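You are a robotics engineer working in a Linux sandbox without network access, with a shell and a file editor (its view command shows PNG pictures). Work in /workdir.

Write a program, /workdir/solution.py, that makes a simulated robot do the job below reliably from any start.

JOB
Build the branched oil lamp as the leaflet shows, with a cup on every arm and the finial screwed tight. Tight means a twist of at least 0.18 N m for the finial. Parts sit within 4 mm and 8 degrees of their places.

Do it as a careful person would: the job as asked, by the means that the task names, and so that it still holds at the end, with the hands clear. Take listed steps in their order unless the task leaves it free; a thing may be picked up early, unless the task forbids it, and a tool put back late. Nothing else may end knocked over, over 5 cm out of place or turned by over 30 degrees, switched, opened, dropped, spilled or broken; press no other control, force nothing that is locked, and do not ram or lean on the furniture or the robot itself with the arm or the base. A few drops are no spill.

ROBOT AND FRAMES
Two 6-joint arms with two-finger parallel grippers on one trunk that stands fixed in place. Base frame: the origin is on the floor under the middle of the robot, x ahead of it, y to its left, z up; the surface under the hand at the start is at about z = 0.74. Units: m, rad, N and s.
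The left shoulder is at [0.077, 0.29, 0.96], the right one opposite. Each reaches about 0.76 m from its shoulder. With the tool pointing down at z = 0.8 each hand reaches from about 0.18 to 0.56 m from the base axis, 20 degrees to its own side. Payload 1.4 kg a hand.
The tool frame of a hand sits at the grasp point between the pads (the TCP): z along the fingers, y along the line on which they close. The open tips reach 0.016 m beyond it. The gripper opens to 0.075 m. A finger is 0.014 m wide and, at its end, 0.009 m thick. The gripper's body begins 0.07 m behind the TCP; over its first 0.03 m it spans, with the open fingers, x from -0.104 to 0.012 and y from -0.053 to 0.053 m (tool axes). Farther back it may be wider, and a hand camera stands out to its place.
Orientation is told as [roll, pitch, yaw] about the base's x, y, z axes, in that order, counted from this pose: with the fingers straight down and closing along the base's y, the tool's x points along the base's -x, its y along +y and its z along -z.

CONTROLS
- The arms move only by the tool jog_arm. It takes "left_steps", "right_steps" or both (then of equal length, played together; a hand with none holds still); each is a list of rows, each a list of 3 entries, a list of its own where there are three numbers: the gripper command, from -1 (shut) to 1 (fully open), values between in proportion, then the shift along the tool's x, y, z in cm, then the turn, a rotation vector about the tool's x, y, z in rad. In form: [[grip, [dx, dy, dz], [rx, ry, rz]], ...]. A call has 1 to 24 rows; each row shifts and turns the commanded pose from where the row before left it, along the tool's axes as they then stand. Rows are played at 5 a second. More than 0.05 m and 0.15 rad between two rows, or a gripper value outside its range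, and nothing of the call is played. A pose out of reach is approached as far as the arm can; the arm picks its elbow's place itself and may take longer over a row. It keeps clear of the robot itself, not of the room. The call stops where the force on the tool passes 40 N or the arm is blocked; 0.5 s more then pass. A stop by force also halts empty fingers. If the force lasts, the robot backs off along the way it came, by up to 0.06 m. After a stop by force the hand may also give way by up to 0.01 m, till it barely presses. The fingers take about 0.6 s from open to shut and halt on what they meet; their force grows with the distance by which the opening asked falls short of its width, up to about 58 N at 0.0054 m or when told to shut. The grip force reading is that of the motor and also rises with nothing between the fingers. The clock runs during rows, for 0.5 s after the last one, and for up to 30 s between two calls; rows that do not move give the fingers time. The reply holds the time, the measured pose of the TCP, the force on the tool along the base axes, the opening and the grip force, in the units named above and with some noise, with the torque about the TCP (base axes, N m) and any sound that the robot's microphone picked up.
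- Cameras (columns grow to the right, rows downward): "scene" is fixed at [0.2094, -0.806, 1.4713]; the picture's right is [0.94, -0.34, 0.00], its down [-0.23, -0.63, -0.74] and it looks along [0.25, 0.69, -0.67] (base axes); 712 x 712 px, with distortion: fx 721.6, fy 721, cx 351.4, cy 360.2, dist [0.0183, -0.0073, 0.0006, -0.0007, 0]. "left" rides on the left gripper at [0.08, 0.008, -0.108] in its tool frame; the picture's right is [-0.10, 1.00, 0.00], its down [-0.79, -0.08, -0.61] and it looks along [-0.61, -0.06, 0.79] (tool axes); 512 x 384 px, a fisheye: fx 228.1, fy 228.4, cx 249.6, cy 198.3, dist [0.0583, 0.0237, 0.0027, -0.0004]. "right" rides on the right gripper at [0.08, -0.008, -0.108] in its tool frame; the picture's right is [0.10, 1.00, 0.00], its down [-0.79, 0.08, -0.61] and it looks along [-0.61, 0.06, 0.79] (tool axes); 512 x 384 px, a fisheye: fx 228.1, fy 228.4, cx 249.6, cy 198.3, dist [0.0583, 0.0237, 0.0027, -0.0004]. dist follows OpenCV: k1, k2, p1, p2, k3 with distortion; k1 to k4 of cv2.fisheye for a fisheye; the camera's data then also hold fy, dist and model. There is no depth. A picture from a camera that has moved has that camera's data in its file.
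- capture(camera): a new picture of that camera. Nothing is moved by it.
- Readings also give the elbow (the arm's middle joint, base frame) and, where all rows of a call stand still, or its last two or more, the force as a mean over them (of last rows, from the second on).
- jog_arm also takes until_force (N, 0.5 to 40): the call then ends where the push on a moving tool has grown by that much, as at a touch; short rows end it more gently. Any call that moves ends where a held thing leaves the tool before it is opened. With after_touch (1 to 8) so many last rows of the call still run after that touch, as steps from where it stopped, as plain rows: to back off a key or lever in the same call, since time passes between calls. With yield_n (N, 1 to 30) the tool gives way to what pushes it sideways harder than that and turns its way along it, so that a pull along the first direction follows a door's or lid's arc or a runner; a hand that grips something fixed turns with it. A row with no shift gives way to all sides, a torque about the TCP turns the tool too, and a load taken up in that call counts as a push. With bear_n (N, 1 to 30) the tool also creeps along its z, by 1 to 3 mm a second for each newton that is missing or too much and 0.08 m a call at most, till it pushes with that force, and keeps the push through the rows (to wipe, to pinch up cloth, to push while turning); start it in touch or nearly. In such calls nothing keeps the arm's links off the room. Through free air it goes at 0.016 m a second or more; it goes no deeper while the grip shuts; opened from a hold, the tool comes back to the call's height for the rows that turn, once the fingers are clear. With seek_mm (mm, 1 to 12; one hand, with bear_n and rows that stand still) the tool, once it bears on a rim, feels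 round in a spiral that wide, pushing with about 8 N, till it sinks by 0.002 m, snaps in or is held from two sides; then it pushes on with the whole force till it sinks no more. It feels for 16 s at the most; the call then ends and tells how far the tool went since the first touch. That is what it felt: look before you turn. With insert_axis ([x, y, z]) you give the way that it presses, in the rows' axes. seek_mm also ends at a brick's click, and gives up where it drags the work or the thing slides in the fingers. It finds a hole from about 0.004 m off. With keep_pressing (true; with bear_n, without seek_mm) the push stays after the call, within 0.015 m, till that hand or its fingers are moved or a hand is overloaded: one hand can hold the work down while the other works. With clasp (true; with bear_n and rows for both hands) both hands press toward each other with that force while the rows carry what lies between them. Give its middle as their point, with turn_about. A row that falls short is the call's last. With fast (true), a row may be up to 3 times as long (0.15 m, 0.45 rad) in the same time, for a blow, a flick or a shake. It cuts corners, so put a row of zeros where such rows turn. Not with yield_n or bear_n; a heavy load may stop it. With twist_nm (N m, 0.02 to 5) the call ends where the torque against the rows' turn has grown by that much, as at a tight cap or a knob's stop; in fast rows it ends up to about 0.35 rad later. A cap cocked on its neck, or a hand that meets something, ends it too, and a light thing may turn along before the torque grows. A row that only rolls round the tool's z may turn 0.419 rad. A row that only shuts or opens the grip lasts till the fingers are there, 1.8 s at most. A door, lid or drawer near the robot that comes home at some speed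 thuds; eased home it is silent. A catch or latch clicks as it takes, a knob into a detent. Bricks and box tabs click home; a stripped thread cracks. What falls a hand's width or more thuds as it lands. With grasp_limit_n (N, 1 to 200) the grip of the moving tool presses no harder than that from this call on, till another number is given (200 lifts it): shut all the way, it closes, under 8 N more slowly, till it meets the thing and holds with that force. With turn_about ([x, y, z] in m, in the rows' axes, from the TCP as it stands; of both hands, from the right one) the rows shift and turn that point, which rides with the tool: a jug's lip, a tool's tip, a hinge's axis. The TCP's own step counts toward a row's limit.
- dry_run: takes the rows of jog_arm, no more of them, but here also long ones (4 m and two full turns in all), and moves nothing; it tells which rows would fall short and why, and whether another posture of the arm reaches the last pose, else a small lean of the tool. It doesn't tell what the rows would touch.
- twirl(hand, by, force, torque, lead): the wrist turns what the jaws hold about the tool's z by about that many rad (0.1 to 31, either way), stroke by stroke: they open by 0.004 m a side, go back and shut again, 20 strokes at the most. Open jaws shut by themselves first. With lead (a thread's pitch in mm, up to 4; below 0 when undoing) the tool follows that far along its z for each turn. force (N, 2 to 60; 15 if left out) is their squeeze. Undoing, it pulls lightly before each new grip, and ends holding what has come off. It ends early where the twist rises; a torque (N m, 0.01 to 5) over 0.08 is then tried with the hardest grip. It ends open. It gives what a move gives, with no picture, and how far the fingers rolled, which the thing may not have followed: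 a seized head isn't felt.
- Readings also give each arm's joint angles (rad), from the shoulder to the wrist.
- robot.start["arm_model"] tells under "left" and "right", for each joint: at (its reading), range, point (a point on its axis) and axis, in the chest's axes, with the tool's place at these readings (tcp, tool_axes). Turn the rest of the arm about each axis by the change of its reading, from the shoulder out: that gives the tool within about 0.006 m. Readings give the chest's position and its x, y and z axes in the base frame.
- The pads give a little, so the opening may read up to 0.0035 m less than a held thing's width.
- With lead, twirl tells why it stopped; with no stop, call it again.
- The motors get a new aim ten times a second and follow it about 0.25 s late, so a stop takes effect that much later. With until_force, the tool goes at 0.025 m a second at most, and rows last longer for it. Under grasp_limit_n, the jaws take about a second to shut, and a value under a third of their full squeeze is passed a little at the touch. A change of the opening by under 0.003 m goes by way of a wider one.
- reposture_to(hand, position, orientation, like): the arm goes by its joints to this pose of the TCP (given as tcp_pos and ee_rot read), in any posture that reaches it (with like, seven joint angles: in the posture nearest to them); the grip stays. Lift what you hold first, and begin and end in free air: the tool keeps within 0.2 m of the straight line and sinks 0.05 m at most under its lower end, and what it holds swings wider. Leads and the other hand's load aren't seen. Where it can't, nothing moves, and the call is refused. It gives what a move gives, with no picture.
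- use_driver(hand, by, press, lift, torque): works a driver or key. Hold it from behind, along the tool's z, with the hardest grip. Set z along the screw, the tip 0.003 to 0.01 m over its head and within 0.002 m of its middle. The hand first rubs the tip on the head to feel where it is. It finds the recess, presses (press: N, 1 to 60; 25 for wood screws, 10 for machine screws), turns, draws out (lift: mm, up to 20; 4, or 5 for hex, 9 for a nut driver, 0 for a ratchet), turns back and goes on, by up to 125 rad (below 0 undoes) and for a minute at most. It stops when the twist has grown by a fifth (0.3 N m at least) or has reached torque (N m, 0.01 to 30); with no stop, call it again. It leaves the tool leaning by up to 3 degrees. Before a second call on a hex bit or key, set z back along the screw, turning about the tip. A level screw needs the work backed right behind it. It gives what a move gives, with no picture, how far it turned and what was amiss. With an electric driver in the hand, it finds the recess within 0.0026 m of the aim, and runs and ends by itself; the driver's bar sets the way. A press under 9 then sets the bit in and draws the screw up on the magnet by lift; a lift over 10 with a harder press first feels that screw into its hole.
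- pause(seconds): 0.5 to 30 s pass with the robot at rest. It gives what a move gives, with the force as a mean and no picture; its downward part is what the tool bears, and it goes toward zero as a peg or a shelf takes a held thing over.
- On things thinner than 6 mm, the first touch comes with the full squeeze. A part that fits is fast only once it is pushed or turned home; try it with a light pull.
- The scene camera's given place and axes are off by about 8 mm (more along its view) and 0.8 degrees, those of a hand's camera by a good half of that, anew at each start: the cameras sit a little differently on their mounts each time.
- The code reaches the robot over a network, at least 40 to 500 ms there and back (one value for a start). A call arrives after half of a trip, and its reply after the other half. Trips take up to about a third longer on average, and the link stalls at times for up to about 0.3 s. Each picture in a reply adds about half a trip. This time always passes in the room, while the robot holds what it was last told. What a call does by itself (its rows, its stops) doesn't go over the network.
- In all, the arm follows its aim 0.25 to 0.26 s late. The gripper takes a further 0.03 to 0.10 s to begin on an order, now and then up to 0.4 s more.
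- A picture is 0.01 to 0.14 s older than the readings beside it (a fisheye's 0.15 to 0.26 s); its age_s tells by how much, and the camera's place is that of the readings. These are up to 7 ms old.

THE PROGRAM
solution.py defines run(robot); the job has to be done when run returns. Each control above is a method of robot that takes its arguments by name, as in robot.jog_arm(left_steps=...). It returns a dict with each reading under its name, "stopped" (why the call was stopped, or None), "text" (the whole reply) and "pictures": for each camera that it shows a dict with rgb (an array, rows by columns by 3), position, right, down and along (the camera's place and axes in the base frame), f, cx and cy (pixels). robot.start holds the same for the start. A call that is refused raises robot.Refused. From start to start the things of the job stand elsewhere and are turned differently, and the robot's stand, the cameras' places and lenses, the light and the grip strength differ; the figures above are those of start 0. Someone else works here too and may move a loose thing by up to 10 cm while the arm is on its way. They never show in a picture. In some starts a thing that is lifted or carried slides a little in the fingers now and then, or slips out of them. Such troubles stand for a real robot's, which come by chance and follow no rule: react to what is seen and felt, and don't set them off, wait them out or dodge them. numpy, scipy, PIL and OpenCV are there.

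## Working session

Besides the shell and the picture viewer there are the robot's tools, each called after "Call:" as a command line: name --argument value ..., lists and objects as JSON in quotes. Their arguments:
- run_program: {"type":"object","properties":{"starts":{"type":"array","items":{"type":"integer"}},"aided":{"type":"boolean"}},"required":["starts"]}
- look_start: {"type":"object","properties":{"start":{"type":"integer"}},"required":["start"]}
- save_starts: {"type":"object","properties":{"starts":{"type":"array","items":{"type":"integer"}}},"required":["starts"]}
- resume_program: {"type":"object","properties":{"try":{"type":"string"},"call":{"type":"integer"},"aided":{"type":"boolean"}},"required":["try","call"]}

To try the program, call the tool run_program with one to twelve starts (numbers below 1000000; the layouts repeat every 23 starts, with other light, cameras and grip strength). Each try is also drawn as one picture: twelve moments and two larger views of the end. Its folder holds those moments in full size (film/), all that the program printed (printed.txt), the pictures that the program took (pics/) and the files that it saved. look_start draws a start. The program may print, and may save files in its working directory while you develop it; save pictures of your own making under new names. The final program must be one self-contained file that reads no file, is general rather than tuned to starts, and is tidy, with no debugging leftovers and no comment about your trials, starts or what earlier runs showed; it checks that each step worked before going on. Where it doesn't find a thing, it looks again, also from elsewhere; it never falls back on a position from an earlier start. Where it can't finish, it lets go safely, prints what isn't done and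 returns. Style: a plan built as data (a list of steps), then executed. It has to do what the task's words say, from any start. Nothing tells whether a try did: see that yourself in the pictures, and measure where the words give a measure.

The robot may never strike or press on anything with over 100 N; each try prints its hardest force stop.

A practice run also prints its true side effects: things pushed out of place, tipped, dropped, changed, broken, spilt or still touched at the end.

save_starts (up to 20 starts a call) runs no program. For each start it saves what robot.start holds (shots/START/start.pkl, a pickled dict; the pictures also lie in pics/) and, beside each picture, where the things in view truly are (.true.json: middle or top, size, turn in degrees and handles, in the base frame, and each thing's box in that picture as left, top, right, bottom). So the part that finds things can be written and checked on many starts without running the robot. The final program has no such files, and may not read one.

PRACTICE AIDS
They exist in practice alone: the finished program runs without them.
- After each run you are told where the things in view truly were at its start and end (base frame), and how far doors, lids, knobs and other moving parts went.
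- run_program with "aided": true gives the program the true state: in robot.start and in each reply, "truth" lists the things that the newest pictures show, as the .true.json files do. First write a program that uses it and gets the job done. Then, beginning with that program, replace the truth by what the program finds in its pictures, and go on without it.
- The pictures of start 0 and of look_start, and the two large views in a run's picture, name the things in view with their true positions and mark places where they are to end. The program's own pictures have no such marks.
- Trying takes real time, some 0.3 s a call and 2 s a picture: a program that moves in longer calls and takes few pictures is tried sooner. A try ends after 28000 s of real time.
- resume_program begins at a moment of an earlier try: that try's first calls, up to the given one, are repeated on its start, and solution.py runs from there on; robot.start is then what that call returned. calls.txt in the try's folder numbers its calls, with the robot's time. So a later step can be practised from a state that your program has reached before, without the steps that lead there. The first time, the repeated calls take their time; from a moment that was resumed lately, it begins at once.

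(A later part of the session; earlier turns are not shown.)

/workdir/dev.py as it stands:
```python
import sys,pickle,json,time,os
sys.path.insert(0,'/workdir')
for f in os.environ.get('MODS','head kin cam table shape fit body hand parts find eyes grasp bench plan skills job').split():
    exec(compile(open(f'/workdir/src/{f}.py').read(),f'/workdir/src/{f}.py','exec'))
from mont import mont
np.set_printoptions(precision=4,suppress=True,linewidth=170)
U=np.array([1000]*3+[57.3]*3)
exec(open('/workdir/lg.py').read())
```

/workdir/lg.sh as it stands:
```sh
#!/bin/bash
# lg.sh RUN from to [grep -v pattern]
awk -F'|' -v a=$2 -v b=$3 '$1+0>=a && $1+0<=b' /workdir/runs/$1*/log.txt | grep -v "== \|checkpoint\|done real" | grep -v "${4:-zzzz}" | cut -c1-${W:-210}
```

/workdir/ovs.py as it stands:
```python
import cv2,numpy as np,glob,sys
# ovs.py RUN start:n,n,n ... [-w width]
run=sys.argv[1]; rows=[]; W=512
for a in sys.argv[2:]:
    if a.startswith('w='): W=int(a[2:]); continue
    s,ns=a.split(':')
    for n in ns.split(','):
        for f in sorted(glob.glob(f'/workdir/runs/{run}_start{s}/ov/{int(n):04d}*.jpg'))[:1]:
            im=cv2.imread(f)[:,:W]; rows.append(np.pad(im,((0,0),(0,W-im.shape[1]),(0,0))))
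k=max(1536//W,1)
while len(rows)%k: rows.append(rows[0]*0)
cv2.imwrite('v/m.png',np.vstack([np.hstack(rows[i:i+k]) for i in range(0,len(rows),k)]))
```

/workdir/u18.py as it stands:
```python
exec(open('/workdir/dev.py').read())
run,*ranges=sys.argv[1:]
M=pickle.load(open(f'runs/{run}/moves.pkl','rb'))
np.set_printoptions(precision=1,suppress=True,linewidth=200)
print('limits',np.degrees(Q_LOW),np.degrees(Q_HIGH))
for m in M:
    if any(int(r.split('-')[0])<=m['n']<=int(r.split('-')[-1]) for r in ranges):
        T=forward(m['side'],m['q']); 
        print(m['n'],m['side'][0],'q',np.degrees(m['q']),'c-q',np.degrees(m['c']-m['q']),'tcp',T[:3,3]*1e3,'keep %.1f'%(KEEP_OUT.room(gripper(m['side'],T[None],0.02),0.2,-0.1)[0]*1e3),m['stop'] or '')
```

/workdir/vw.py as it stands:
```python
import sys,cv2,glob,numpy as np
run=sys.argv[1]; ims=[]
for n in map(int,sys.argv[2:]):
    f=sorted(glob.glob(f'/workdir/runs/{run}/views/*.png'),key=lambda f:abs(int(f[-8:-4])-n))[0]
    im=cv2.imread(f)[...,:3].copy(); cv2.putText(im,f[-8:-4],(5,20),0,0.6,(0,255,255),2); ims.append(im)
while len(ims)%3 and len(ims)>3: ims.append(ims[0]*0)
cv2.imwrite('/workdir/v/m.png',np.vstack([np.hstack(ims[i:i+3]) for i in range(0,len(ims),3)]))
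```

```bash
cd /workdir && cat exp/dbg.py; ls runs/028_start71
```

```text
import pickle, time, io, os, sys, traceback, builtins
np.set_printoptions(precision=2,suppress=True,linewidth=170)
U=np.array([1000]*3+[57.3]*3)
class Counting:
    def __init__(s,robot,n=0): s._r,s.n,s.start,s.Refused,s.last=robot,n,robot.start,robot.Refused,robot.start; s.wait=0; s.t=0
    def __getattr__(s,name):
        f=getattr(s._r,name)
        def call(**k):
            t=time.time(); s.n+=1; s.last=f(**k); s.wait+=time.time()-t; s.t=s.last.get('t',s.t)
            if s.last.get('stopped'): log('   STOP',name,s.last['stopped'][:70])
            elif 'out of reach' in s.last.get('text',''): log('   SHORT',[l[:200] for l in s.last['text'].split('\n') if 'out of reach' in l])
            snd=[l[:150] for l in s.last.get('text','').split('\n') if 'sound' in l or 'heard' in l or 'microphone' in l]
            if snd: log('   SOUND',snd)
            return s.last
        return call
R=None; LOGF=open('log.txt','w'); T0=time.time()
def log(*a): builtins.print('%d|%.0f'%(R.n,R.t),*a,file=LOGF,flush=True)
def statics():
    d={('shape',k):v for k,v in SHAPES.items()}; d['robot',]=R
    d.update({('class',k):v for k,v in globals().items() if isinstance(v,type) and v.__module__==Thing.__module__})
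    return d
def checkpoint(name,obj):
    ids={id(v):k for k,v in statics().items()}
    class P(pickle.Pickler):
        def persistent_id(s,o): return ids.get(id(o))
    for h in obj[0].hands:
        h.reply=None
        if h.view:
            for k in ('clear','shades','brass','evidence'): h.view.__dict__.pop(k,None)
        h.lens.__dict__.pop('grid',None)
    import gzip
    with gzip.open(f'ck_{name}.pkl','wb',1) as f: P(f).dump((R.n,obj))
    log('checkpoint',name,'real %.0f wait %.0f cpu %.0f'%(time.time()-T0,R.wait,time.process_time()))
def restore(path):
    d=statics()
    class Un(pickle.Unpickler):
        def persistent_load(s,k): return d[k]
    import gzip
    R.n,obj=Un(gzip.open(path,'rb')).load()
    for h in obj[0].hands:
        pass
    return obj
def overlay(s,px=256,half=None):
    T=s.relative(); c=apply(T,s.shape.middle); half=half or min(max(s.shape.radius*1.2,0.03),0.07)
    if s.shape is SHAPES['rod']: c,half=apply(T,np.array([0,0,0.19])),0.04
    if s.focus is not None: c,half=apply(T,s.focus),0.035
    z=unit(c); y=unit(EY-z*(z@EY)); x=np.cross(y,z)
    u,w=np.meshgrid(*[np.linspace(-half,half,px)]*2)
    im=cv2.remap(s.view.rgb,s.view.lens.project(c+u[...,None]*x+w[...,None]*y).astype(np.float32),None,cv2.INTER_CUBIC)
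    if s.count:
        d=apply(T,s.shape.edges[s.index,0]); d=d*(np.linalg.norm(c)/(d@z))[:,None]
        for a,b in ((np.c_[d@x,d@y]+half)*(px-1)/2/half).round().astype(int):
            if 0<=a<px and 0<=b<px: im[b,a]=(0,255,0)
    return im
def snap(seen,tag=''):
    ims=[overlay(s) for S in seen.values() for s in S if s.count]
    if ims:
        im=np.hstack(ims[:6]).copy(); cv2.putText(im,f'{R.n} {tag}',(3,14),0,0.45,(0,255,255),1); os.makedirs('ov',exist_ok=True); cv2.imwrite(f'ov/{R.n:04d}{tag}.jpg',im[...,::-1])
_refit=Bench.refit
def refit(self,things,views,*a,**k):
    before={t:t.place for t in things}; seen=_refit(self,things,views,*a,**k)
    log('  fit',' | '.join('%s %s l=%.2f s=%s'%(t.kind,(np.r_[t.middle-apply(before[t],t.shape.middle),rotvec(t.place[:3,:3]@before[t][:3,:3].T)]*U).round(1),likeness(S),','.join('%.2f/%d'%(s.support,s.count) for s in S)) for t,S in seen.items()),'loc',[int(v.marks is not None) for v in views])
    snap(seen); return seen
Bench.refit=refit
def tool_pose(pitch=0,yaw=0,p=(0,0,0),roll=0):
    return pose(spin(2,np.radians(yaw))@spin(1,-np.radians(pitch))@spin(0,np.radians(roll))@DOWN,p)
def said(r): return [l for l in r['text'].split('\n') if not l.startswith(('left_','right_','chest','truth','t:'))]
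MOVES=[]
_play=Hand.play
def play(self,aims,rest=0,**o):
    q0,c0=self.q,inverse(self.side,self.command)[0]; r=_play(self,aims,rest,**o)
    MOVES.append(dict(n=R.n,side=self.side,c0=c0,q0=q0,c=inverse(self.side,self.command)[0],q=self.q,rows=len(aims),rest=rest,o=o,stop=r,load=self.load and self.load.kind,F=self.force))
    if 'bear_n' in o: log('   bear',said(self.reply))
    return r
Hand.play=play
_settle=Hand.settle; _glide=Hand.glide; SET=[]
def settle(self,tool,*a,**k):
    SET[:]=[0]
    try: _settle(self,tool,*a,**k)
    finally: log('   settle',*SET[1:]); SET[:]=[]
def glide(self,tool,*a,**k):
    r=_glide(self,tool,*a,**k); e=((self.tool[:3,3]-tool[:3,3])*1e3).round(1)
    if SET: SET.append(e)
    else: log('   glide',e,'F',self.force.round(0),'w %.1f'%(self.width*1e3))
    return r
Hand.settle,Hand.glide=settle,glide
VIEWS=[]; _look=Eyes.glance
def look(self,hand):
    v=_look(self,hand); model=hand.linkage.tool(hand.q)@hand.linkage.mount
    v.n=R.n; VIEWS.append(dict(n=R.n,side=hand.side,q=hand.q,load=hand.load and hand.load.kind,model=model,at=v.at,info=v.information,loc=v.marks is not None and len(v.marks[0])))
    os.makedirs('views',exist_ok=True); cv2.imwrite(f'views/{R.n:04d}.png',np.dstack([v.rgb[...,::-1],255-v.hidden.astype(np.uint8)]))
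    return v
Eyes.glance=look
def run(robot):
    global R
    R=Counting(robot)
    try: main(R)
    except Exception: log(traceback.format_exc()); builtins.print('EXC',traceback.format_exc()[-300:])
    pickle.dump(MOVES,open('moves.pkl','wb')); pickle.dump(VIEWS,open('views.pkl','wb'))
    log('end real %.0f wait %.0f cpu %.0f'%(time.time()-T0,R.wait,time.process_time()))
calls.txt
ck_1036.pkl
ck_1149.pkl
ck_290.pkl
ck_797.pkl
ck_83.pkl
ck_905.pkl
ck_boot.pkl
film
film.png
log.txt
moves.pkl
ov
pics
printed.txt
solution.py
views
views.pkl
```

```bash
cd /workdir && W=210 ./lg.sh 028_start71 640 705 "settle\|glide\| tap" ; W=210 ./lg.sh 028_start71 1145 1230 "settle\|glide\| tap" | head -40; python3 ovs.py 028 71:726,751,776,809 w=1536
```

```text
643|1491   fit tall baluster [ 0.2  0.1 -0.   0.  -0.  -0. ] l=0.88 s=0.86/155 loc [1]
647|1503   fit tall baluster [ 0.2  0.3 -0.1  0.  -0.   0. ] l=0.86 s=0.80/158 loc [1]
649|1509   width 24.2 of 24.8
651|1510   fit tall baluster [ 0.2  0.2 -0.2 -0.2  0.1  0. ] l=0.86 s=0.93/107 loc [1]
651|1510   plan_direct right tall baluster[ 584. -121.  809.] cpu 0.1 50
651|1510  > seat right tall baluster pivot -0.00 drop 0.000 tilt 28
655|1522   fit tall baluster [ 0.   0.  -0.  -0.   0.1  0. ] l=0.73 s=0.89/108 loc [1]
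658|1528   fit tall baluster [-0.3 -0.4  0.8 -0.1 -0.   0. ] l=0.69 s=0.91/108,0.51/61 | rod [ 0.9 -0.8 -0.   0.   0.  -0.1] l=0.00 s=0.56/169,0.45/219 loc [0, 1]
658|1528   off [ 3.71 -0.03 23.82  0.27 -0.56  0.4 ]
664|1542   fit tall baluster [ 0.6 -1.4 -2.8  0.5 -0.7 -0.1] l=0.82 s=0.85/108,0.94/67,0.74/28 | rod [ 0.6 -0.5  0.1 -0.   0.   0. ] l=-0.01 s=0.38/146,0.35/205,0.50/113 loc [0, 0, 0]
664|1542   fit tall baluster [ 0.2 -0.1 -0.4  0.2 -0.1  0.1] l=0.80 s=0.84/107,0.89/67,0.81/26 | rod [ 0.3 -0.2  0.1 -0.   0.   0. ] l=0.02 s=0.36/141,0.35/203,0.46/101 loc [0, 0, 0]
664|1542   fit rod [ 0.2  0.2 -0.  -0.   0.   0. ] l=-0.02 s=0.42/141,0.35/201,0.47/100 loc [0, 0, 0]
664|1542   fit tall baluster [ 0.8  0.4 -0.2  0.2 -0.2  0.1] l=0.78 s=0.77/107,0.91/67,0.63/26 | rod [-0.2 -0.2  0.  -0.  -0.   0. ] l=0.01 s=0.42/138,0.36/201,0.47/101 loc [0, 0, 0]
664|1542   off [-0.21  0.25 -0.61 -0.95  0.81  0.07]
672|1565   end [ 0.   -0.34 -1.2  -0.11 -0.05  0.06]
677|1569   fit tall baluster [ 0.1 -0.   0.1  0.   0.1 -0. ] l=0.45 s=0.59/115,0.33/21 loc [0, 0]
677|1569   sits [ 0.12  0.14 -0.38 -0.02 -0.05  0.12]
677|1569   plan_direct right straight hub[ 277. -544.  749.] cpu 0.5 70
677|1569   plan_direct left straight hub[ 277. -544.  749.] cpu 0.2 0
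677|1569  > pick right straight hub[ 277. -544.  749.] grasp pinch [ 0.  0. 10.] z [ 0.   -0.07 -1.  ] d 8.2
681|1581   fit straight hub [-0.  -0.  -0.   0.   0.   0.1] l=0.70 s=0.67/149 loc [1]
683|1585   fit straight hub [-0.  -0.1 -0.1 -0.   0.  -0.3] l=0.72 s=0.57/153 loc [1]
686|1595   width 57.7 of 58.2
688|1597   fit straight hub [-0.4 -0.4 -1.1  0.3 -0.3  0. ] l=0.79 s=0.70/110 loc [1]
688|1597   plan_direct right straight hub[ 277. -550.  785.] cpu 0.1 50
688|1597  > seat right straight hub pivot -0.00 drop 0.000 tilt 4
691|1608   fit straight hub [ 0.3 -0.2  0.7  0.1  0.2  0. ] l=0.67 s=0.71/109 loc [1]
694|1612   fit straight hub [-0.1  0.3  0.3 -0.1 -0.  -0. ] l=0.68 s=0.71/109,0.90/29 | rod [-2.5  0.6 -0.  -0.  -0.1  0.1] l=-0.01 s=0.65/89,0.72/132 loc [0, 1]
694|1612   off [ 1.74 -1.89 26.38  0.41  0.33  0.4 ]
700|1623   fit straight hub [ 3.   6.3  5.4  0.7  0.3 -0.1] l=0.63 s=0.69/109,0.67/40,0.58/43 | rod [ 0.5  0.2  0.  -0.  -0.   0.1] l=0.03 s=0.48/57,0.75/118,0.60/124 loc [0, 0, 1]
700|1623   off [ 6.02  3.12  7.81  0.91 -0.27 -0.2 ]
1149|2502 PRINT mount straight hub 1 of 1: the straight hub does not go on the rod
1149|2502   plan_stagings right straight hub[ 358. -108.  991.] cpu 0.1 50
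1149|2502  > put_down right
1152|2512   fit straight hub [-0.  -0.   0.  -0.1  0.2 -0. ] l=0.86 s=0.82/111 loc [1]
1159|2525   fit straight hub [-0.2 -0.1 -0.1 -0.  -0.   0.1] l=0.74 s=0.64/149 loc [1]
1159|2525   plan_direct right straight hub[ 345. -317.  749.] cpu 0.4 73
1159|2525   plan_direct left straight hub[ 345. -317.  749.] cpu 0.1 0
1159|2525  > pick right straight hub[ 345. -317.  749.] grasp pinch [ 0.  0. 10.] z [ 0.   -0.05 -1.  ] d 8.3
1162|2531   fit straight hub [ 0.   0.  -0.1 -0.   0.   0. ] l=0.69 s=0.75/143 loc [1]
1165|2539   fit straight hub [ 0.1  0.  -0.1 -0.   0.  -0. ] l=0.83 s=0.75/153 loc [1]
1168|2549   width 57.4 of 58.2
1170|2551   fit straight hub [ 0.3  0.  -0.5  0.   0.1  0. ] l=0.90 s=0.88/110 loc [1]
1170|2551   plan_direct right straight hub[ 347. -317.  785.] cpu 0.1 50
1170|2551  > seat right straight hub pivot -0.00 drop 0.000 tilt 5
1173|2560   fit straight hub [-0.   0.1 -0.2 -0.1 -0.1  0. ] l=0.65 s=0.64/110 loc [1]
1176|2564   fit straight hub [ 2.1 -2.2  4.9  0.1  0.4 -0. ] l=0.65 s=0.66/110,0.83/36 | rod [ 0.   0.2 -0.   0.   0.   0.1] l=-0.05 s=0.59/91,0.55/131 loc [0, 1]
1176|2564   off [ 0.51 -0.31 25.42 -2.89  0.07 -0.17]
1184|2585   fit straight hub [ 1.3 -0.4 -0.8 -0.6 -0.5 -0.1] l=0.72 s=0.74/110,0.76/50,0.55/105 | rod [ 0.5 -0.1 -0.   0.   0.   0. ] l=-0.01 s=0.51/58,0.55/115,0.47/90 loc [0, 0, 1]
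1184|2585   off [ 1.22 -0.67  1.34 -0.67  0.22 -0.04]
1190|2603   end [-0.05 -1.43 -0.04 -0.04  0.11 -0.05]
1195|2608   fit straight hub [ 0.1 -0.2 -0.1 -0.1 -0.2  0.1] l=0.63 s=0.88/129,0.79/135 loc [0, 0]
1195|2608   sits [ 0.01 -0.14  0.36 -0.37 -0.06  0.55]
1195|2608   plan_direct left short arm[519.  59. 747.] cpu 0.0 0
1195|2608   plan_direct right short arm[519.  59. 747.] cpu 0.0 0
1195|2608   plan_pass left short arm[519.  59. 747.] cpu 2.8 False
1195|2608   plan_pass right short arm[519.  59. 747.] cpu 0.3 False
1195|2608   plan_direct left short arm[602.  52. 748.] cpu 0.0 0
1195|2608   plan_direct right short arm[602.  52. 748.] cpu 0.0 0
1195|2608   plan_pass left short arm[602.  52. 748.] cpu 1.9 False
1195|2608   plan_pass right short arm[602.  52. 748.] cpu 0.2 False
1195|2608   plan_stagings left short arm[519.  59. 747.] cpu 0.8 20
1195|2608   plan_stagings right short arm[519.  59. 747.] cpu 0.4 40
1195|2608   plan_direct left short arm[416. 122. 747.] cpu 0.0 0
1195|2608   plan_direct right short arm[416. 122. 747.] cpu 0.0 0
1195|2608   plan_pass left short arm[416. 122. 747.] cpu 3.1 False
1195|2608   plan_pass right short arm[416. 122. 747.] cpu 0.3 False
1195|2608   plan_stagings left short arm[519.  59. 747.] cpu 0.8 43
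1195|2608   plan_stagings right short arm[519.  59. 747.] cpu 0.4 18
1195|2608   plan_direct left short arm[435. 435. 747.] cpu 0.0 0
1195|2608   plan_direct right short arm[435. 435. 747.] cpu 0.0 0
```

View /workdir/v/m.png

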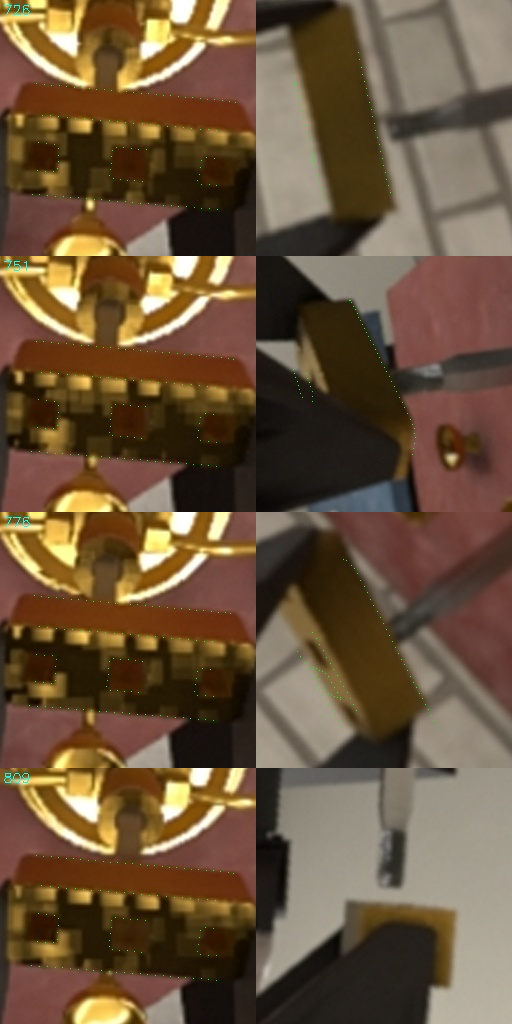

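```bash
cd /workdir && python3 ovs.py 028 w=1536 71:700,726,751,776,809,833; cat src/fit.py
```

```text
# ---------------------------------------------------------------- fitting shapes to pictures

WIDE = (8, 5, 3, 2)                 # how far (pixels) edges are sought, round by round, from a poor first guess
SWEPT = (12, 5, 3, 2)               # the same, if the first round sweeps the whole shape over the picture


class Sighting:
    """A shape in a picture. Its pose in the camera is a chain of uncertain poses, some of them inverted.

    Given a focus, a point of the shape, the edges near it count most."""

    def __init__(self, view, shape, chain, blockers=(), brass=True, focus=None):
        self.view, self.shape, self.chain, self.blockers, self.brass = view, shape, chain, blockers, brass
        self.focus, self.support, self.count = focus, 0.0, 0

    def links(self):
        return [inv(link.at) if inverted else link.at for link, inverted in self.chain]

    def relative(self):
        T = np.eye(4)
        for link in self.links():
            T = T @ link
        return T

    def choose(self, most=400):
        """Picks the edge samples that the camera should see: outlines and sharp creases."""
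        T, edges, lens = self.relative(), self.shape.edges, self.view.lens
        eye = inv(T)[:3, 3]
        facing = np.einsum('nki,ni->nk', edges[:, 2:], unit(eye - edges[:, 0]))
        rim = facing[:, 0] * facing[:, 1] < 0
        index = np.nonzero(rim | (self.shape.sharp & (facing.min(1) > 0.2)))[0]
        index = index[sample(self.view.clear, lens.project(apply(T, edges[index, 0]))) > 0.9]
        index = index[np.linspace(0, len(index) - 1, min(len(index), most)).astype(int)]
        outward = unit(edges[index, 2] + edges[index, 3])
        keep = ~self.shape.hides(edges[index, 0] + 0.0004 * outward, eye)
        index, outward = index[keep], outward[keep]
        for shape, at in self.blockers:
            if not len(index):
                break
            back = inv(at) @ self.view.at
            keep = ~shape.hides(apply(back @ T, edges[index, 0] + 0.001 * outward), back[:3, 3], 0.0007)
            index, outward = index[keep], outward[keep]
        self.index, self.outward, self.rim = index, outward, rim[index]

    def search(self, reach, sweep=False):
        """Looks across each chosen edge, this many pixels each way, for the edge in the picture; or for all at once."""
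        T, edges, lens = self.relative(), self.shape.edges[self.index], self.view.lens
        at, rates = pixel_rates(lens, apply(T, edges[:, 0]))
        along, out = (np.einsum('nij,nj->ni', rates, d @ T[:3, :3].T) for d in (edges[:, 1], self.outward))
        across = unit(along[:, ::-1] * (1, -1) + 1e-9)
        across *= np.where((across * out).sum(1) < 0, -1, 1)[:, None]
        self.across, self.share = across, np.minimum(np.linalg.norm(along, axis=1) * 0.002 / 3, 1)
        if self.focus is not None:
            self.share /= 1 + (np.linalg.norm(edges[:, 0] - self.focus, axis=1) / 0.04) ** 2
        outline = self.rim & self.brass
        if sweep:
            at, reach = at + self.sweep(at, reach, outline), 4
        offsets = np.arange(-np.ceil(reach) - 2, np.ceil(reach) + 2.1, 0.5)
        line = (at[:, None] + offsets[:, None] * across[:, None]).reshape(-1, 2)
        shade = sample(self.view.shades, line).reshape(len(at), len(offsets), 4)
        offset, self.strength, self.bare = locate_edges(shade, offsets, reach, outline)
        self.found = at + offset[:, None] * across

    def sweep(self, at, reach, outline):
        """The shift (pixels) that lays all the edges at once best on those of the picture."""
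        shifts = np.mgrid[-reach:reach + 1, -reach:reach + 1].reshape(2, -1).T
        inner, outer = (sample(self.view.shades, (at + side * self.across + shifts[:, None]).reshape(-1, 2))
                        for side in (-1, 1))
        rise = (inner - outer).reshape(len(shifts), len(at), 4)
        score = np.minimum(np.linalg.norm(rise[..., :3], axis=-1) / 0.15, 1) + outline * rise[..., 3]
        return shifts[np.argmax(score @ self.share / (self.share.sum() + 3) - 0.15 * (shifts ** 2).sum(1) / reach ** 2)]

    def misses(self):
        """How far (pixels) the model's edges lie from the found ones, and the rates of that for each link."""
        links, X = self.links(), self.shape.edges[self.index, 0]
        inner = []
        for link in links[::-1]:
            inner.append(X)
            X = apply(link, X)
        at, rates = pixel_rates(self.view.lens, X)
        row, J = np.einsum('ni,nij->nj', self.across, rates), []
        for (_, inverted), link, local in zip(self.chain, links, inner[::-1]):
            if inverted:
                J.append(-np.c_[row, np.cross(apply(link, local), row)])
            row = row @ link[:3, :3]
            if not inverted:
                J.append(np.c_[row, np.cross(local, row)])
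        return ((at - self.found) * self.across).sum(1), J


def locate_edges(shade, offsets, reach, outline):
    """The likeliest edge on each line of samples: its offset, its strength, and whether brass ends there."""
    rise = shade[:, 2:] - shade[:, :-2]
    offsets, n = offsets[1:-1], np.arange(len(shade))
    brass = shade[..., 3]
    bare = outline & (brass[:, len(offsets) // 2:].min(1) < 0.3) & (brass[:, :len(offsets) // 2 + 2].max(1) > 0.6)
    fading = np.sqrt(2 * np.maximum(-rise[..., 3], 0) * np.maximum(rise[..., 2] - rise[..., 1], 0))
    score = np.where(bare[:, None], fading, np.linalg.norm(rise[..., :3], axis=-1))
    peak = (score[:, 1:-1] >= score[:, :-2]) & (score[:, 1:-1] > score[:, 2:]) & (np.abs(offsets[1:-1]) <= reach)
    rank = np.sqrt(score[:, 1:-1]) * peak * np.exp(-(offsets[1:-1] / reach) ** 2)
    k = rank.argmax(1) + 1
    low, top, high = score[n, k - 1], score[n, k], score[n, k + 1]
    fraction = np.clip((low - high) / (2 * (low + high) - 4 * top - 1e-9), -0.5, 0.5)
    return offsets[k] + 0.5 * fraction, top * peak[n, k - 1], bare


def fit(sightings, reaches=(5, 3, 2), sweep=False):
    """Moves all uncertain poses of the sightings till the edges agree; updates what is known of them."""
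    unknowns = list({id(link): link for s in sightings for link, _ in s.chain}.values())
    place = {id(link): slice(6 * k, 6 * k + 6) for k, link in enumerate(unknowns)}
    priors = [link.at for link in unknowns]
    for reach in reaches:
        for s in sightings:
            s.choose()
        sightings = [s for s in sightings if len(s.index)]
        for s in sightings:
            s.search(reach, sweep and reach == reaches[0])
        for scale in (reach / 2, reach / 3, reach / 4):
            H, pull = np.zeros((6 * len(unknowns),) * 2), np.zeros(6 * len(unknowns))
            for link, prior in zip(unknowns, priors):
                k = place[id(link)]
                H[k, k], pull[k] = link.information, link.information @ untwist(inv(prior) @ link.at)
            for s in sightings:
                miss, rates = s.misses()
                J = np.zeros((len(miss), len(pull)))
                for (link, _), rate in zip(s.chain, rates):
                    J[:, place[id(link)]] += rate
                trust = np.clip(s.strength / np.where(s.bare, 0.12, 0.08), 0, 1) ** 2
                weight = s.share * trust / (1 + (miss / scale) ** 2) ** 2 / np.where(s.bare, 0.7, 0.8) ** 2
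                H += J.T @ (J * weight[:, None])
                pull += J.T @ (miss * weight)
                s.count, s.support = len(miss), (trust * (np.abs(miss) < 0.9)).sum() / max(len(miss), 1)
            step = -np.linalg.solve(H, pull)
            for link in unknowns:
                link.at = link.at @ twist(step[place[id(link)]])
    doubt = np.linalg.inv(H)
    for link in unknowns:
        link.information = np.linalg.inv(doubt[place[id(link)], place[id(link)]])


def borne_out(sightings):
    """The share of a fitted thing's edges that the pictures show; a half where too little of it can be seen."""
    return (sum(s.support * s.count for s in sightings) + 6) / (sum(s.count for s in sightings) + 12)
```

View /workdir/v/m.png

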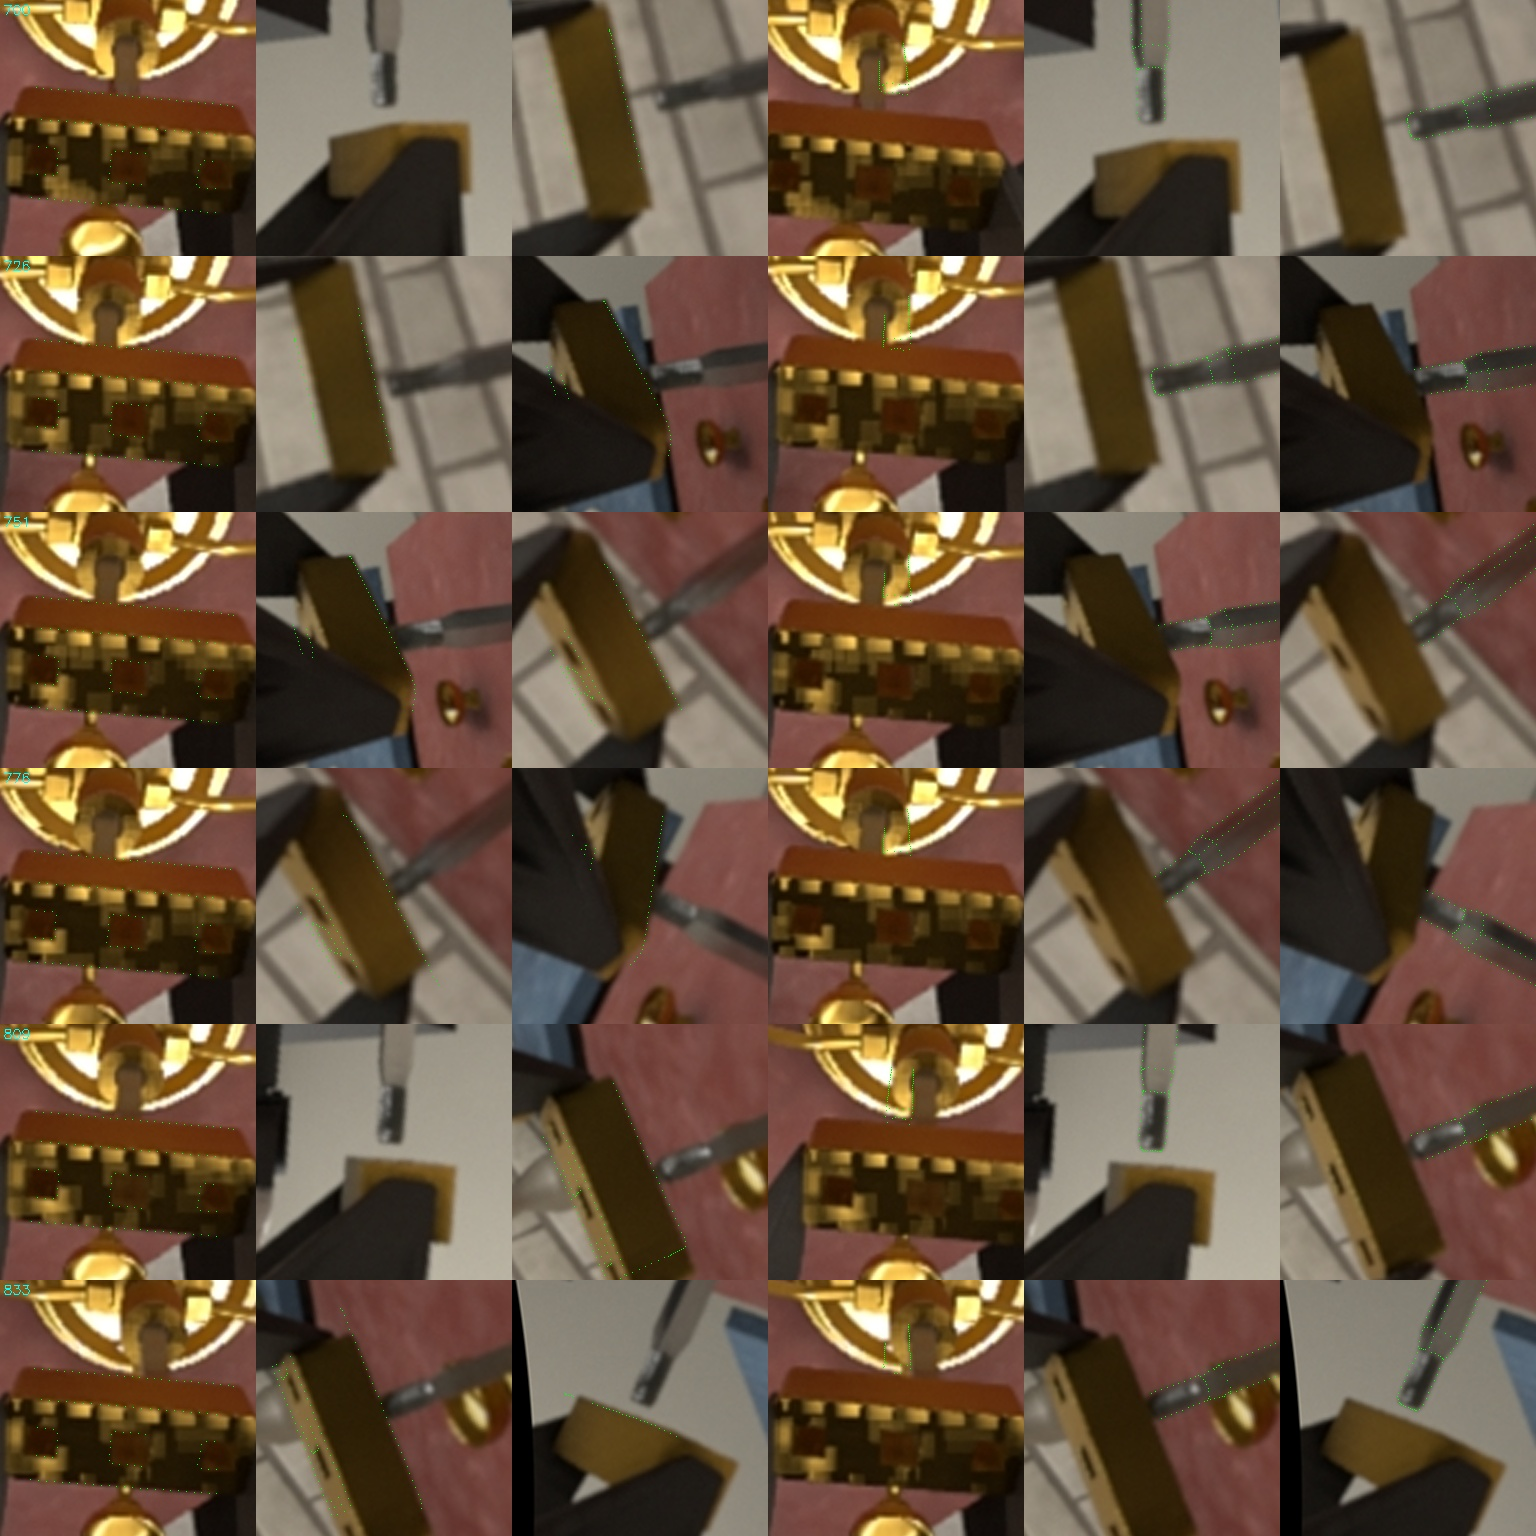

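```bash
cd /workdir && for s in 69 70 71 81 84 86 88 72; do echo "== $s"; grep -h "pick .* straight hub\|width .* of 22.2\|width .* of 58.2\|seat .* straight hub\|fit straight hub.*| rod" runs/028_start$s/log.txt | cut -c1-150 | head -9; done
```

```text
== 69
55|116  > pick right straight hub[ 359. -163.  749.] grasp pinch [ 0.  0. 10.] z [ 0.    0.01 -1.  ] d 8.3
63|136   width 57.4 of 58.2
215|474   width 57.9 of 58.2
672|1482  > pick right straight hub[ 349. -395.  749.] grasp pinch [ 0.  0. 10.] z [ 0.15  0.   -0.99] d 9.5
680|1502   width 21.7 of 22.2
682|1504  > seat right straight hub pivot -0.00 drop 0.000 tilt 10
688|1516   fit straight hub [ 0.3 -1.   0.2  0.9 -1.  -0. ] l=0.83 s=0.88/81,0.99/44 | rod [ 1.2 -1.   0.   0.   0.   0. ] l=-0.04 s=0.24/48,0.70/104 
693|1524   fit straight hub [ 0.3 -0.7 -0.6  0.2 -0.2 -0.1] l=0.71 s=0.90/84,0.75/63,0.85/28 | rod [-1.2  1.   0.  -0.  -0.   0. ] l=-0.02 s=0.38/18,0
== 70
64|135   width 57.4 of 58.2
235|516   width 57.9 of 58.2
701|1562  > pick right straight hub[ 332. -360.  749.] grasp pinch [ 0.  0. 10.] z [ 0.16  0.   -0.99] d 9.7
709|1581   width 21.8 of 22.2
711|1583  > seat right straight hub pivot -0.00 drop 0.000 tilt 8
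717|1596   fit straight hub [ 0.5  0.8  2.6 -0.4  0.7  0.1] l=0.74 s=0.85/83,0.84/61 | rod [-0.4  0.5 -0.1 -0.  -0.   0.1] l=-0.03 s=0.56/29,0.54/132 
723|1608   fit straight hub [ 0.7 -1.2 -0.1 -0.1 -0.1 -0. ] l=0.67 s=0.84/83,0.59/59,1.00/27 | rod [ 1.2 -0.8  0.1  0.   0.   0.2] l=-0.03 s=0.62/16,0
== 71
198|444   width 57.6 of 58.2
677|1569  > pick right straight hub[ 277. -544.  749.] grasp pinch [ 0.  0. 10.] z [ 0.   -0.07 -1.  ] d 8.2
686|1595   width 57.7 of 58.2
688|1597  > seat right straight hub pivot -0.00 drop 0.000 tilt 4
694|1612   fit straight hub [-0.1  0.3  0.3 -0.1 -0.  -0. ] l=0.68 s=0.71/109,0.90/29 | rod [-2.5  0.6 -0.  -0.  -0.1  0.1] l=-0.01 s=0.65/89,0.72/132
700|1623   fit straight hub [ 3.   6.3  5.4  0.7  0.3 -0.1] l=0.63 s=0.69/109,0.67/40,0.58/43 | rod [ 0.5  0.2  0.  -0.  -0.   0.1] l=0.03 s=0.48/57,0
726|1673   fit straight hub [ 1.6 -1.9  0.7 -0.3  0.3  0.2] l=0.55 s=0.74/109,0.44/48,0.54/51 | rod [ 0.6 -0.6  0.   0.   0.   0.1] l=-0.01 s=0.35/55,
751|1720   fit straight hub [ 1.3  0.9  0.8  0.4 -0.1  0. ] l=0.56 s=0.70/109,0.53/51,0.49/75 | rod [ 0.8  0.3  0.1 -0.   0.   0. ] l=0.04 s=0.72/48,0
776|1767   fit straight hub [ 0.7 -0.1 -0.4 -0.2 -0.1  0. ] l=0.54 s=0.70/109,0.42/81,0.58/43 | rod [-0.4  0.   0.   0.  -0.   0.1] l=0.04 s=0.66/45,0
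== 81
212|470   width 57.7 of 58.2
751|1728  > pick right straight hub[ 305. -580.  749.] grasp pinch [ 0.  0. 10.] z [ 0.   0.1 -1. ] d 7.7
760|1754   width 57.7 of 58.2
762|1756  > seat right straight hub pivot -0.00 drop 0.000 tilt 8
770|1776   fit straight hub [ 0.4 -0.3 -0.1  0.  -0.  -0. ] l=0.62 s=0.65/110,0.00/0 | rod [-0.2  1.6 -0.  -0.  -0.   0. ] l=-0.08 s=0.65/79,0.67/107 
775|1786   fit straight hub [ 2.3  5.5  3.4  0.3  0.1 -0.2] l=0.71 s=0.68/110,0.00/0,0.64/42 | rod [ 1.4 -1.2 -0.   0.   0.  -0.1] l=0.04 s=0.20/67,0.
801|1836   fit straight hub [ 0.4  1.3  1.  -0.3 -0.2  0.1] l=0.68 s=0.66/110,0.97/48,0.17/32 | rod [ 0.4 -1.  -0.   0.   0.  -0.1] l=-0.04 s=0.34/62,
828|1891   fit straight hub [ 1.  -1.3  0.4  0.2  0.3  0.1] l=0.52 s=0.64/110,0.74/24,0.59/84 | rod [ 0.1  0.6  0.  -0.  -0.  -0. ] l=-0.02 s=0.56/43,
855|1944   fit straight hub [ 0.1  0.5 -0.3 -0.2  0.5  0.3] l=0.52 s=0.65/110,0.68/88,0.01/31 | rod [-0.7 -0.1 -0.  -0.  -0.  -0. ] l=0.01 s=0.53/46,0
== 84
170|412   width 57.5 of 58.2
319|795   width 57.7 of 58.2
786|2014  > pick right straight hub[ 474. -263.  749.] grasp pinch [ 0.  0. 10.] z [ 0.    0.12 -0.99] d 8.4
795|2045   width 57.4 of 58.2
797|2047  > seat right straight hub pivot -0.00 drop 0.000 tilt 9
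805|2072   fit straight hub [ 0.7 -0.9 -0.3 -0.2 -0.1  0. ] l=0.51 s=0.67/106,0.00/6 | rod [-1.1  0.2 -0.1 -0.  -0.   0.2] l=-0.03 s=0.77/72,0.68/131 
810|2083   fit straight hub [ 4.7  3.8  4.6  0.5  0.7 -0. ] l=0.53 s=0.73/106,1.00/3,0.54/53 | rod [ 0.9 -1.7 -0.   0.   0.   0.2] l=-0.01 s=0.40/58,0
836|2142   fit straight hub [ 0.5  0.2 -1.  -0.7  0.2  0.6] l=0.50 s=0.70/103,0.47/95,0.00/0 | rod [-0.7 -0.3 -0.   0.  -0.   0. ] l=0.00 s=0.37/50,0.
862|2201   fit straight hub [ 1.8  0.9 -0.1  0.8 -0.2 -0.3] l=0.61 s=0.71/108,0.32/6,0.66/64 | rod [ 1.8  0.4 -0.   0.   0.   0. ] l=-0.06 s=0.49/63,0
== 86
214|511   width 57.8 of 58.2
903|2231  > pick right straight hub[ 321. -538.  749.] grasp pinch [ 0.  0. 10.] z [-0.22  0.   -0.98] d 10.0
912|2258   width 21.7 of 22.2
914|2259  > seat right straight hub pivot -0.00 drop 0.000 tilt 10
921|2278   fit straight hub [ 0.1 -1.5  1.7  1.1 -1.2 -0.1] l=0.55 s=0.65/79,0.99/34 | rod [ 0.6  0.1  0.  -0.   0.   0. ] l=-0.04 s=0.12/26,0.51/104 
921|2278   fit straight hub [ 0.2 -0.3 -0.3  0.7 -0.6  0.1] l=0.56 s=0.79/81,1.00/35 | rod [ 0. -0.  0. -0.  0.  0.] l=-0.04 s=0.14/26,0.52/104 loc [0
921|2278   fit straight hub [ 0.  -0.  -0.1  0.   0.   0. ] l=0.57 s=0.81/73,1.00/35 | rod [ 0.1  0.   0.  -0.   0.   0. ] l=-0.04 s=0.15/24,0.50/104 
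929|2300   fit straight hub [-0.8 -0.5 -0.8 -0.   0.2  0.2] l=0.72 s=0.81/73,0.66/67,0.69/50 | rod [-2.4  1.3  0.1 -0.  -0.  -0. ] l=-0.09 s=0.21/22,0
== 88
334|714   width 57.7 of 58.2
== 72
214|504   width 57.8 of 58.2
```

```bash
cd /workdir && W=200 ./lg.sh 028_start72 425 505 "plan_\|xx" | head -120
```

```text
425|1027   tap [-0.52  0.47] [-1.27 -0.08  0.09]
426|1029   tap [ 0.09 -0.99] [-0.71 -1.64 -0.24]
427|1031   tap [0.74 0.96] [-0.    1.18 -5.31]
428|1035    glide [-0.5  0.3  4.9] F [-0. -0.  0.] w 11.1
430|1035   fit long arm [ 0.5 -0.2  0.5 -0.3  0.2 -0. ] l=0.62 s=1.00/4,0.79/132 | cross hub [-0.  -0.1 -0.4 -0.  -0.   0.9] l=0.21 s=0.69/93,0.80/141 loc [0, 0]
430|1035   plugged [ 0.39 -0.29  2.98 -0.25 -0.23 -1.12]
430|1035   end [ 0.39 -0.29  2.98 -0.25 -0.23 -1.12]
431|1037    glide [-0.5  0.4  0.5] F [ 2.  2. -0.] w 11.1
433|1040    glide [-0.7  0.2  1.6] F [ 1.  2. -2.] w 18.2
435|1040   fit long arm [ 0.1 -0.1 -0.   0.1  0.2 -0. ] l=0.72 s=0.73/90,0.72/176 loc [0, 0]
435|1040   sits [ 0.   -0.14  0.59 -1.11  1.7   0.3 ]
435|1040  > pick left long arm[633. 126. 748.] grasp pinch [85.  1. 26.] z [ 0.07 -0.89  0.46] d 10.2
439|1061   fit long arm [-0.   0.1  0.   0.   0.3 -0.3] l=0.88 s=0.88/204 loc [1]
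442|1074    settle [-1.8 -2.  -2.2] [ 0.5 -0.2  2.3] [0.6 0.1 0.8]
443|1074   fit long arm [ 0.3 -0.2 -0.1  0.   0.3 -0.2] l=0.88 s=0.86/217 loc [1]
444|1078    settle [-0.2  0.   1.2]
445|1079   width 17.5 of 18.8
446|1081    glide [ 4.  -0.4  8.2] F [11. -2. -0.] w 17.5
447|1081   fit long arm [ 0.1  0.1  0.   0.1  0.5 -0.4] l=0.82 s=0.80/183 loc [1]
447|1081  > put_down left
450|1091   fit long arm [ 0.1  0.2  0.  -0.2  0.3 -0.6] l=0.76 s=0.67/177 loc [1]
452|1099    settle [ 9.8  1.4 11.1] [9.9 0.9 9.6]
452|1099 PRINT mount long arm 4 of 4: the left hand was held up
452|1099  > put_down left
454|1108   fit long arm [-0.3  0.5 -0.1 -0.7  0.2 -0.7] l=0.81 s=0.77/176 loc [1]
455|1113    settle [12.   1.5 13.2]
455|1113 PRINT mount long arm 4 of 4: the left hand was held up
455|1113  > put_down left
457|1118   fit long arm [-0.3  0.3  0.1 -0.2  0.2 -0.5] l=0.77 s=0.75/174 loc [1]
458|1122    settle [10.7  1.4 13.2]
458|1122 PRINT find the parts: the left hand was held up
458|1122  > put_down left
460|1132   fit long arm [-0.2  0.2  0.1 -0.   0.  -0. ] l=0.74 s=0.71/176 loc [1]
462|1140    settle [ 8.7  0.9 11.4] [ 8.8  2.3 10.8]
462|1140 PRINT mount long arm 4 of 4: the left hand was held up
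462|1140  > put_down left
464|1149   fit long arm [-0.5  0.6  0.2 -0.4  0.4 -0.8] l=0.75 s=0.69/172 loc [1]
465|1151    STOP jog_arm stopped in row 4 (left hand): the held thing left the tool; the comman
465|1151    settle
465|1151 PRINT mount long arm 4 of 4: the long arm slipped out of the fingers
477|1176  search 5 found [('long arm', [491.0, 457.0, 766.0], 0.83)] missing {}
477|1176  > pick left long arm[491. 457. 766.] grasp pinch [  0.   1. -10.] z [ 0.   -0.72  0.69] d 10.5
481|1190   fit long arm [-0.2  0.1  0.1 -0.2 -0.2 -0.2] l=0.69 s=0.65/186 loc [1]
482|1195    settle [0.4 0.4 0.3]
483|1195   fit long arm [ 0.  -0.   0.   0.1  0.2  0. ] l=0.70 s=0.66/157 loc [1]
487|1211    settle [1.5 1.4 2. ] [2.6 0.3 1.8] [1.5 0.4 1.8] [2.1 0.3 1.8]
488|1213   width 11.3 of 7.0
490|1216    glide [-3.6 -1.9 -3. ] F [ 3.  1. -1.] w 23.3
490|1216 PRINT mount long arm 4 of 4: the fingers did not close on the long arm as they should
490|1216  > pick left long arm[492. 456. 766.] grasp pinch [  0.  -0. -11.] z [ 0.   -0.62  0.78] d 9.7
493|1224   fit long arm [-0.2  0.1  0.  -0.2 -0.2 -0.6] l=0.71 s=0.66/188 loc [1]
494|1229    settle [ 0.5  0.6 -0.6]
495|1229   fit long arm [ 0.1  0.  -0.   0.   0.1  0. ] l=0.67 s=0.55/149 loc [1]
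499|1245    settle [2.5 2.9 3.3] [ 2.9 -0.4  3. ] [ 2.7 -0.2  3.1] [2.8 0.2 2.7]
500|1247   width 11.2 of 7.0
502|1250    glide [-8.3 -3.1 -9. ] F [ 2.  1. -2.] w 23.3
502|1250 PRINT mount long arm 4 of 4: the fingers did not close on the long arm as they should
503|1253 PRINT undone ['mount long arm 4 of 4'] 15
503|1253 end real 908 wait 697 cpu 124
```

```bash
cd /workdir && python3 vw.py 028_start72 443 447 450 457 464 483; python3 u18.py 028_start72 444-466 | cut -c1-200; cat runs/028_start72/printed.txt | tail -30
```

```text
limits [-148.   -87.9    2.   -87.9    2.  -118. ] [173.  118.  175.   87.9 178.  118. ]
444 l q [ 11.   77.8  34.   37.2  84.9 -12.8] c-q [-0.1  0.7 -1.3  0.8  0.3 -0.3] tcp [662.8 177.9 752.1] keep 200.0 
445 l q [ 11.   77.5  34.5  36.8  84.9 -12.9] c-q [-0.   1.  -1.8  1.1  0.3 -0.3] tcp [662.8 178.1 752.8] keep 200.0 
446 l q [ 10.9  75.9  27.1  45.   84.9 -12.9] c-q [-0.  -1.   1.5 -0.8  0.2 -0.4] tcp [667.1 178.  800.7] keep 200.0 
449 l q [-25.3  38.9 103.9   8.2  89.6  -6.2] c-q [ 0.  -0.3 -0.8  0.1  0.4 -0. ] tcp [474.4 499.8 775.2] keep 134.0 
451 l q [-25.4  39.4 111.   -8.   89.5  -5.4] c-q [ 0.1  0.7 -0.2  1.6  1.  -0.8] tcp [485.6 505.3 763.4] keep 121.2 
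452 l q [-25.2  39.7 110.6  -7.3  89.9  -5.6] c-q [-0.   1.1  0.1  2.7  1.4 -1.4] tcp [485.6 504.8 762.1] keep 121.5 
453 l q [-24.8  37.7 109.   -0.9  90.1  -6.4] c-q [-0.  -0.4 -0.5 -0.2  0.  -0.3] tcp [479.8 500.  773.8] keep 117.1 
455 l q [-23.3  40.4 107.9  -5.   94.   -7.6] c-q [ 0.1  0.8  0.2  1.3  1.1 -0.9] tcp [493.4 505.2 766. ] keep 125.3 
456 l q [-23.7  37.9 108.1   0.5  88.6 -15.7] c-q [-0.1 -0.4 -0.5 -0.1  0.1 -0.2] tcp [483.7 494.6 774.5] keep 125.4 
458 l q [-22.1  40.1 108.7  -6.1  93.3 -13.7] c-q [ 0.1  0.9 -0.1  1.4  1.  -0.8] tcp [496.6 498.6 767.2] keep 128.1 
459 l q [-22.5  38.  108.3  -0.2  90.  -19.6] c-q [-0.1 -0.5 -0.8  0.4  0.  -0.2] tcp [486.5 492.2 774.4] keep 126.3 
461 l q [-21.   40.6 108.   -5.1  93.8 -19.3] c-q [-0.1  0.8 -0.1  1.   0.4 -0.4] tcp [498.8 495.7 765.9] keep 132.4 
462 l q [-21.1  40.8 107.8  -5.2  93.9 -19.6] c-q [-0.1  1.5 -0.   2.3  0.6 -0.5] tcp [498.8 497.1 765.3] keep 132.2 
463 l q [-21.9  38.8 106.6   0.9  89.5 -24.9] c-q [-0.1 -0.4 -0.6  0.   0.1 -0.5] tcp [493.5 493.1 775.9] keep 126.7 
452 mount long arm 4 of 4: the left hand was held up
455 mount long arm 4 of 4: the left hand was held up
458 find the parts: the left hand was held up
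462 mount long arm 4 of 4: the left hand was held up
465 mount long arm 4 of 4: the long arm slipped out of the fingers
490 mount long arm 4 of 4: the fingers did not close on the long arm as they should
502 mount long arm 4 of 4: the fingers did not close on the long arm as they should
503 undone ['mount long arm 4 of 4'] 15
```

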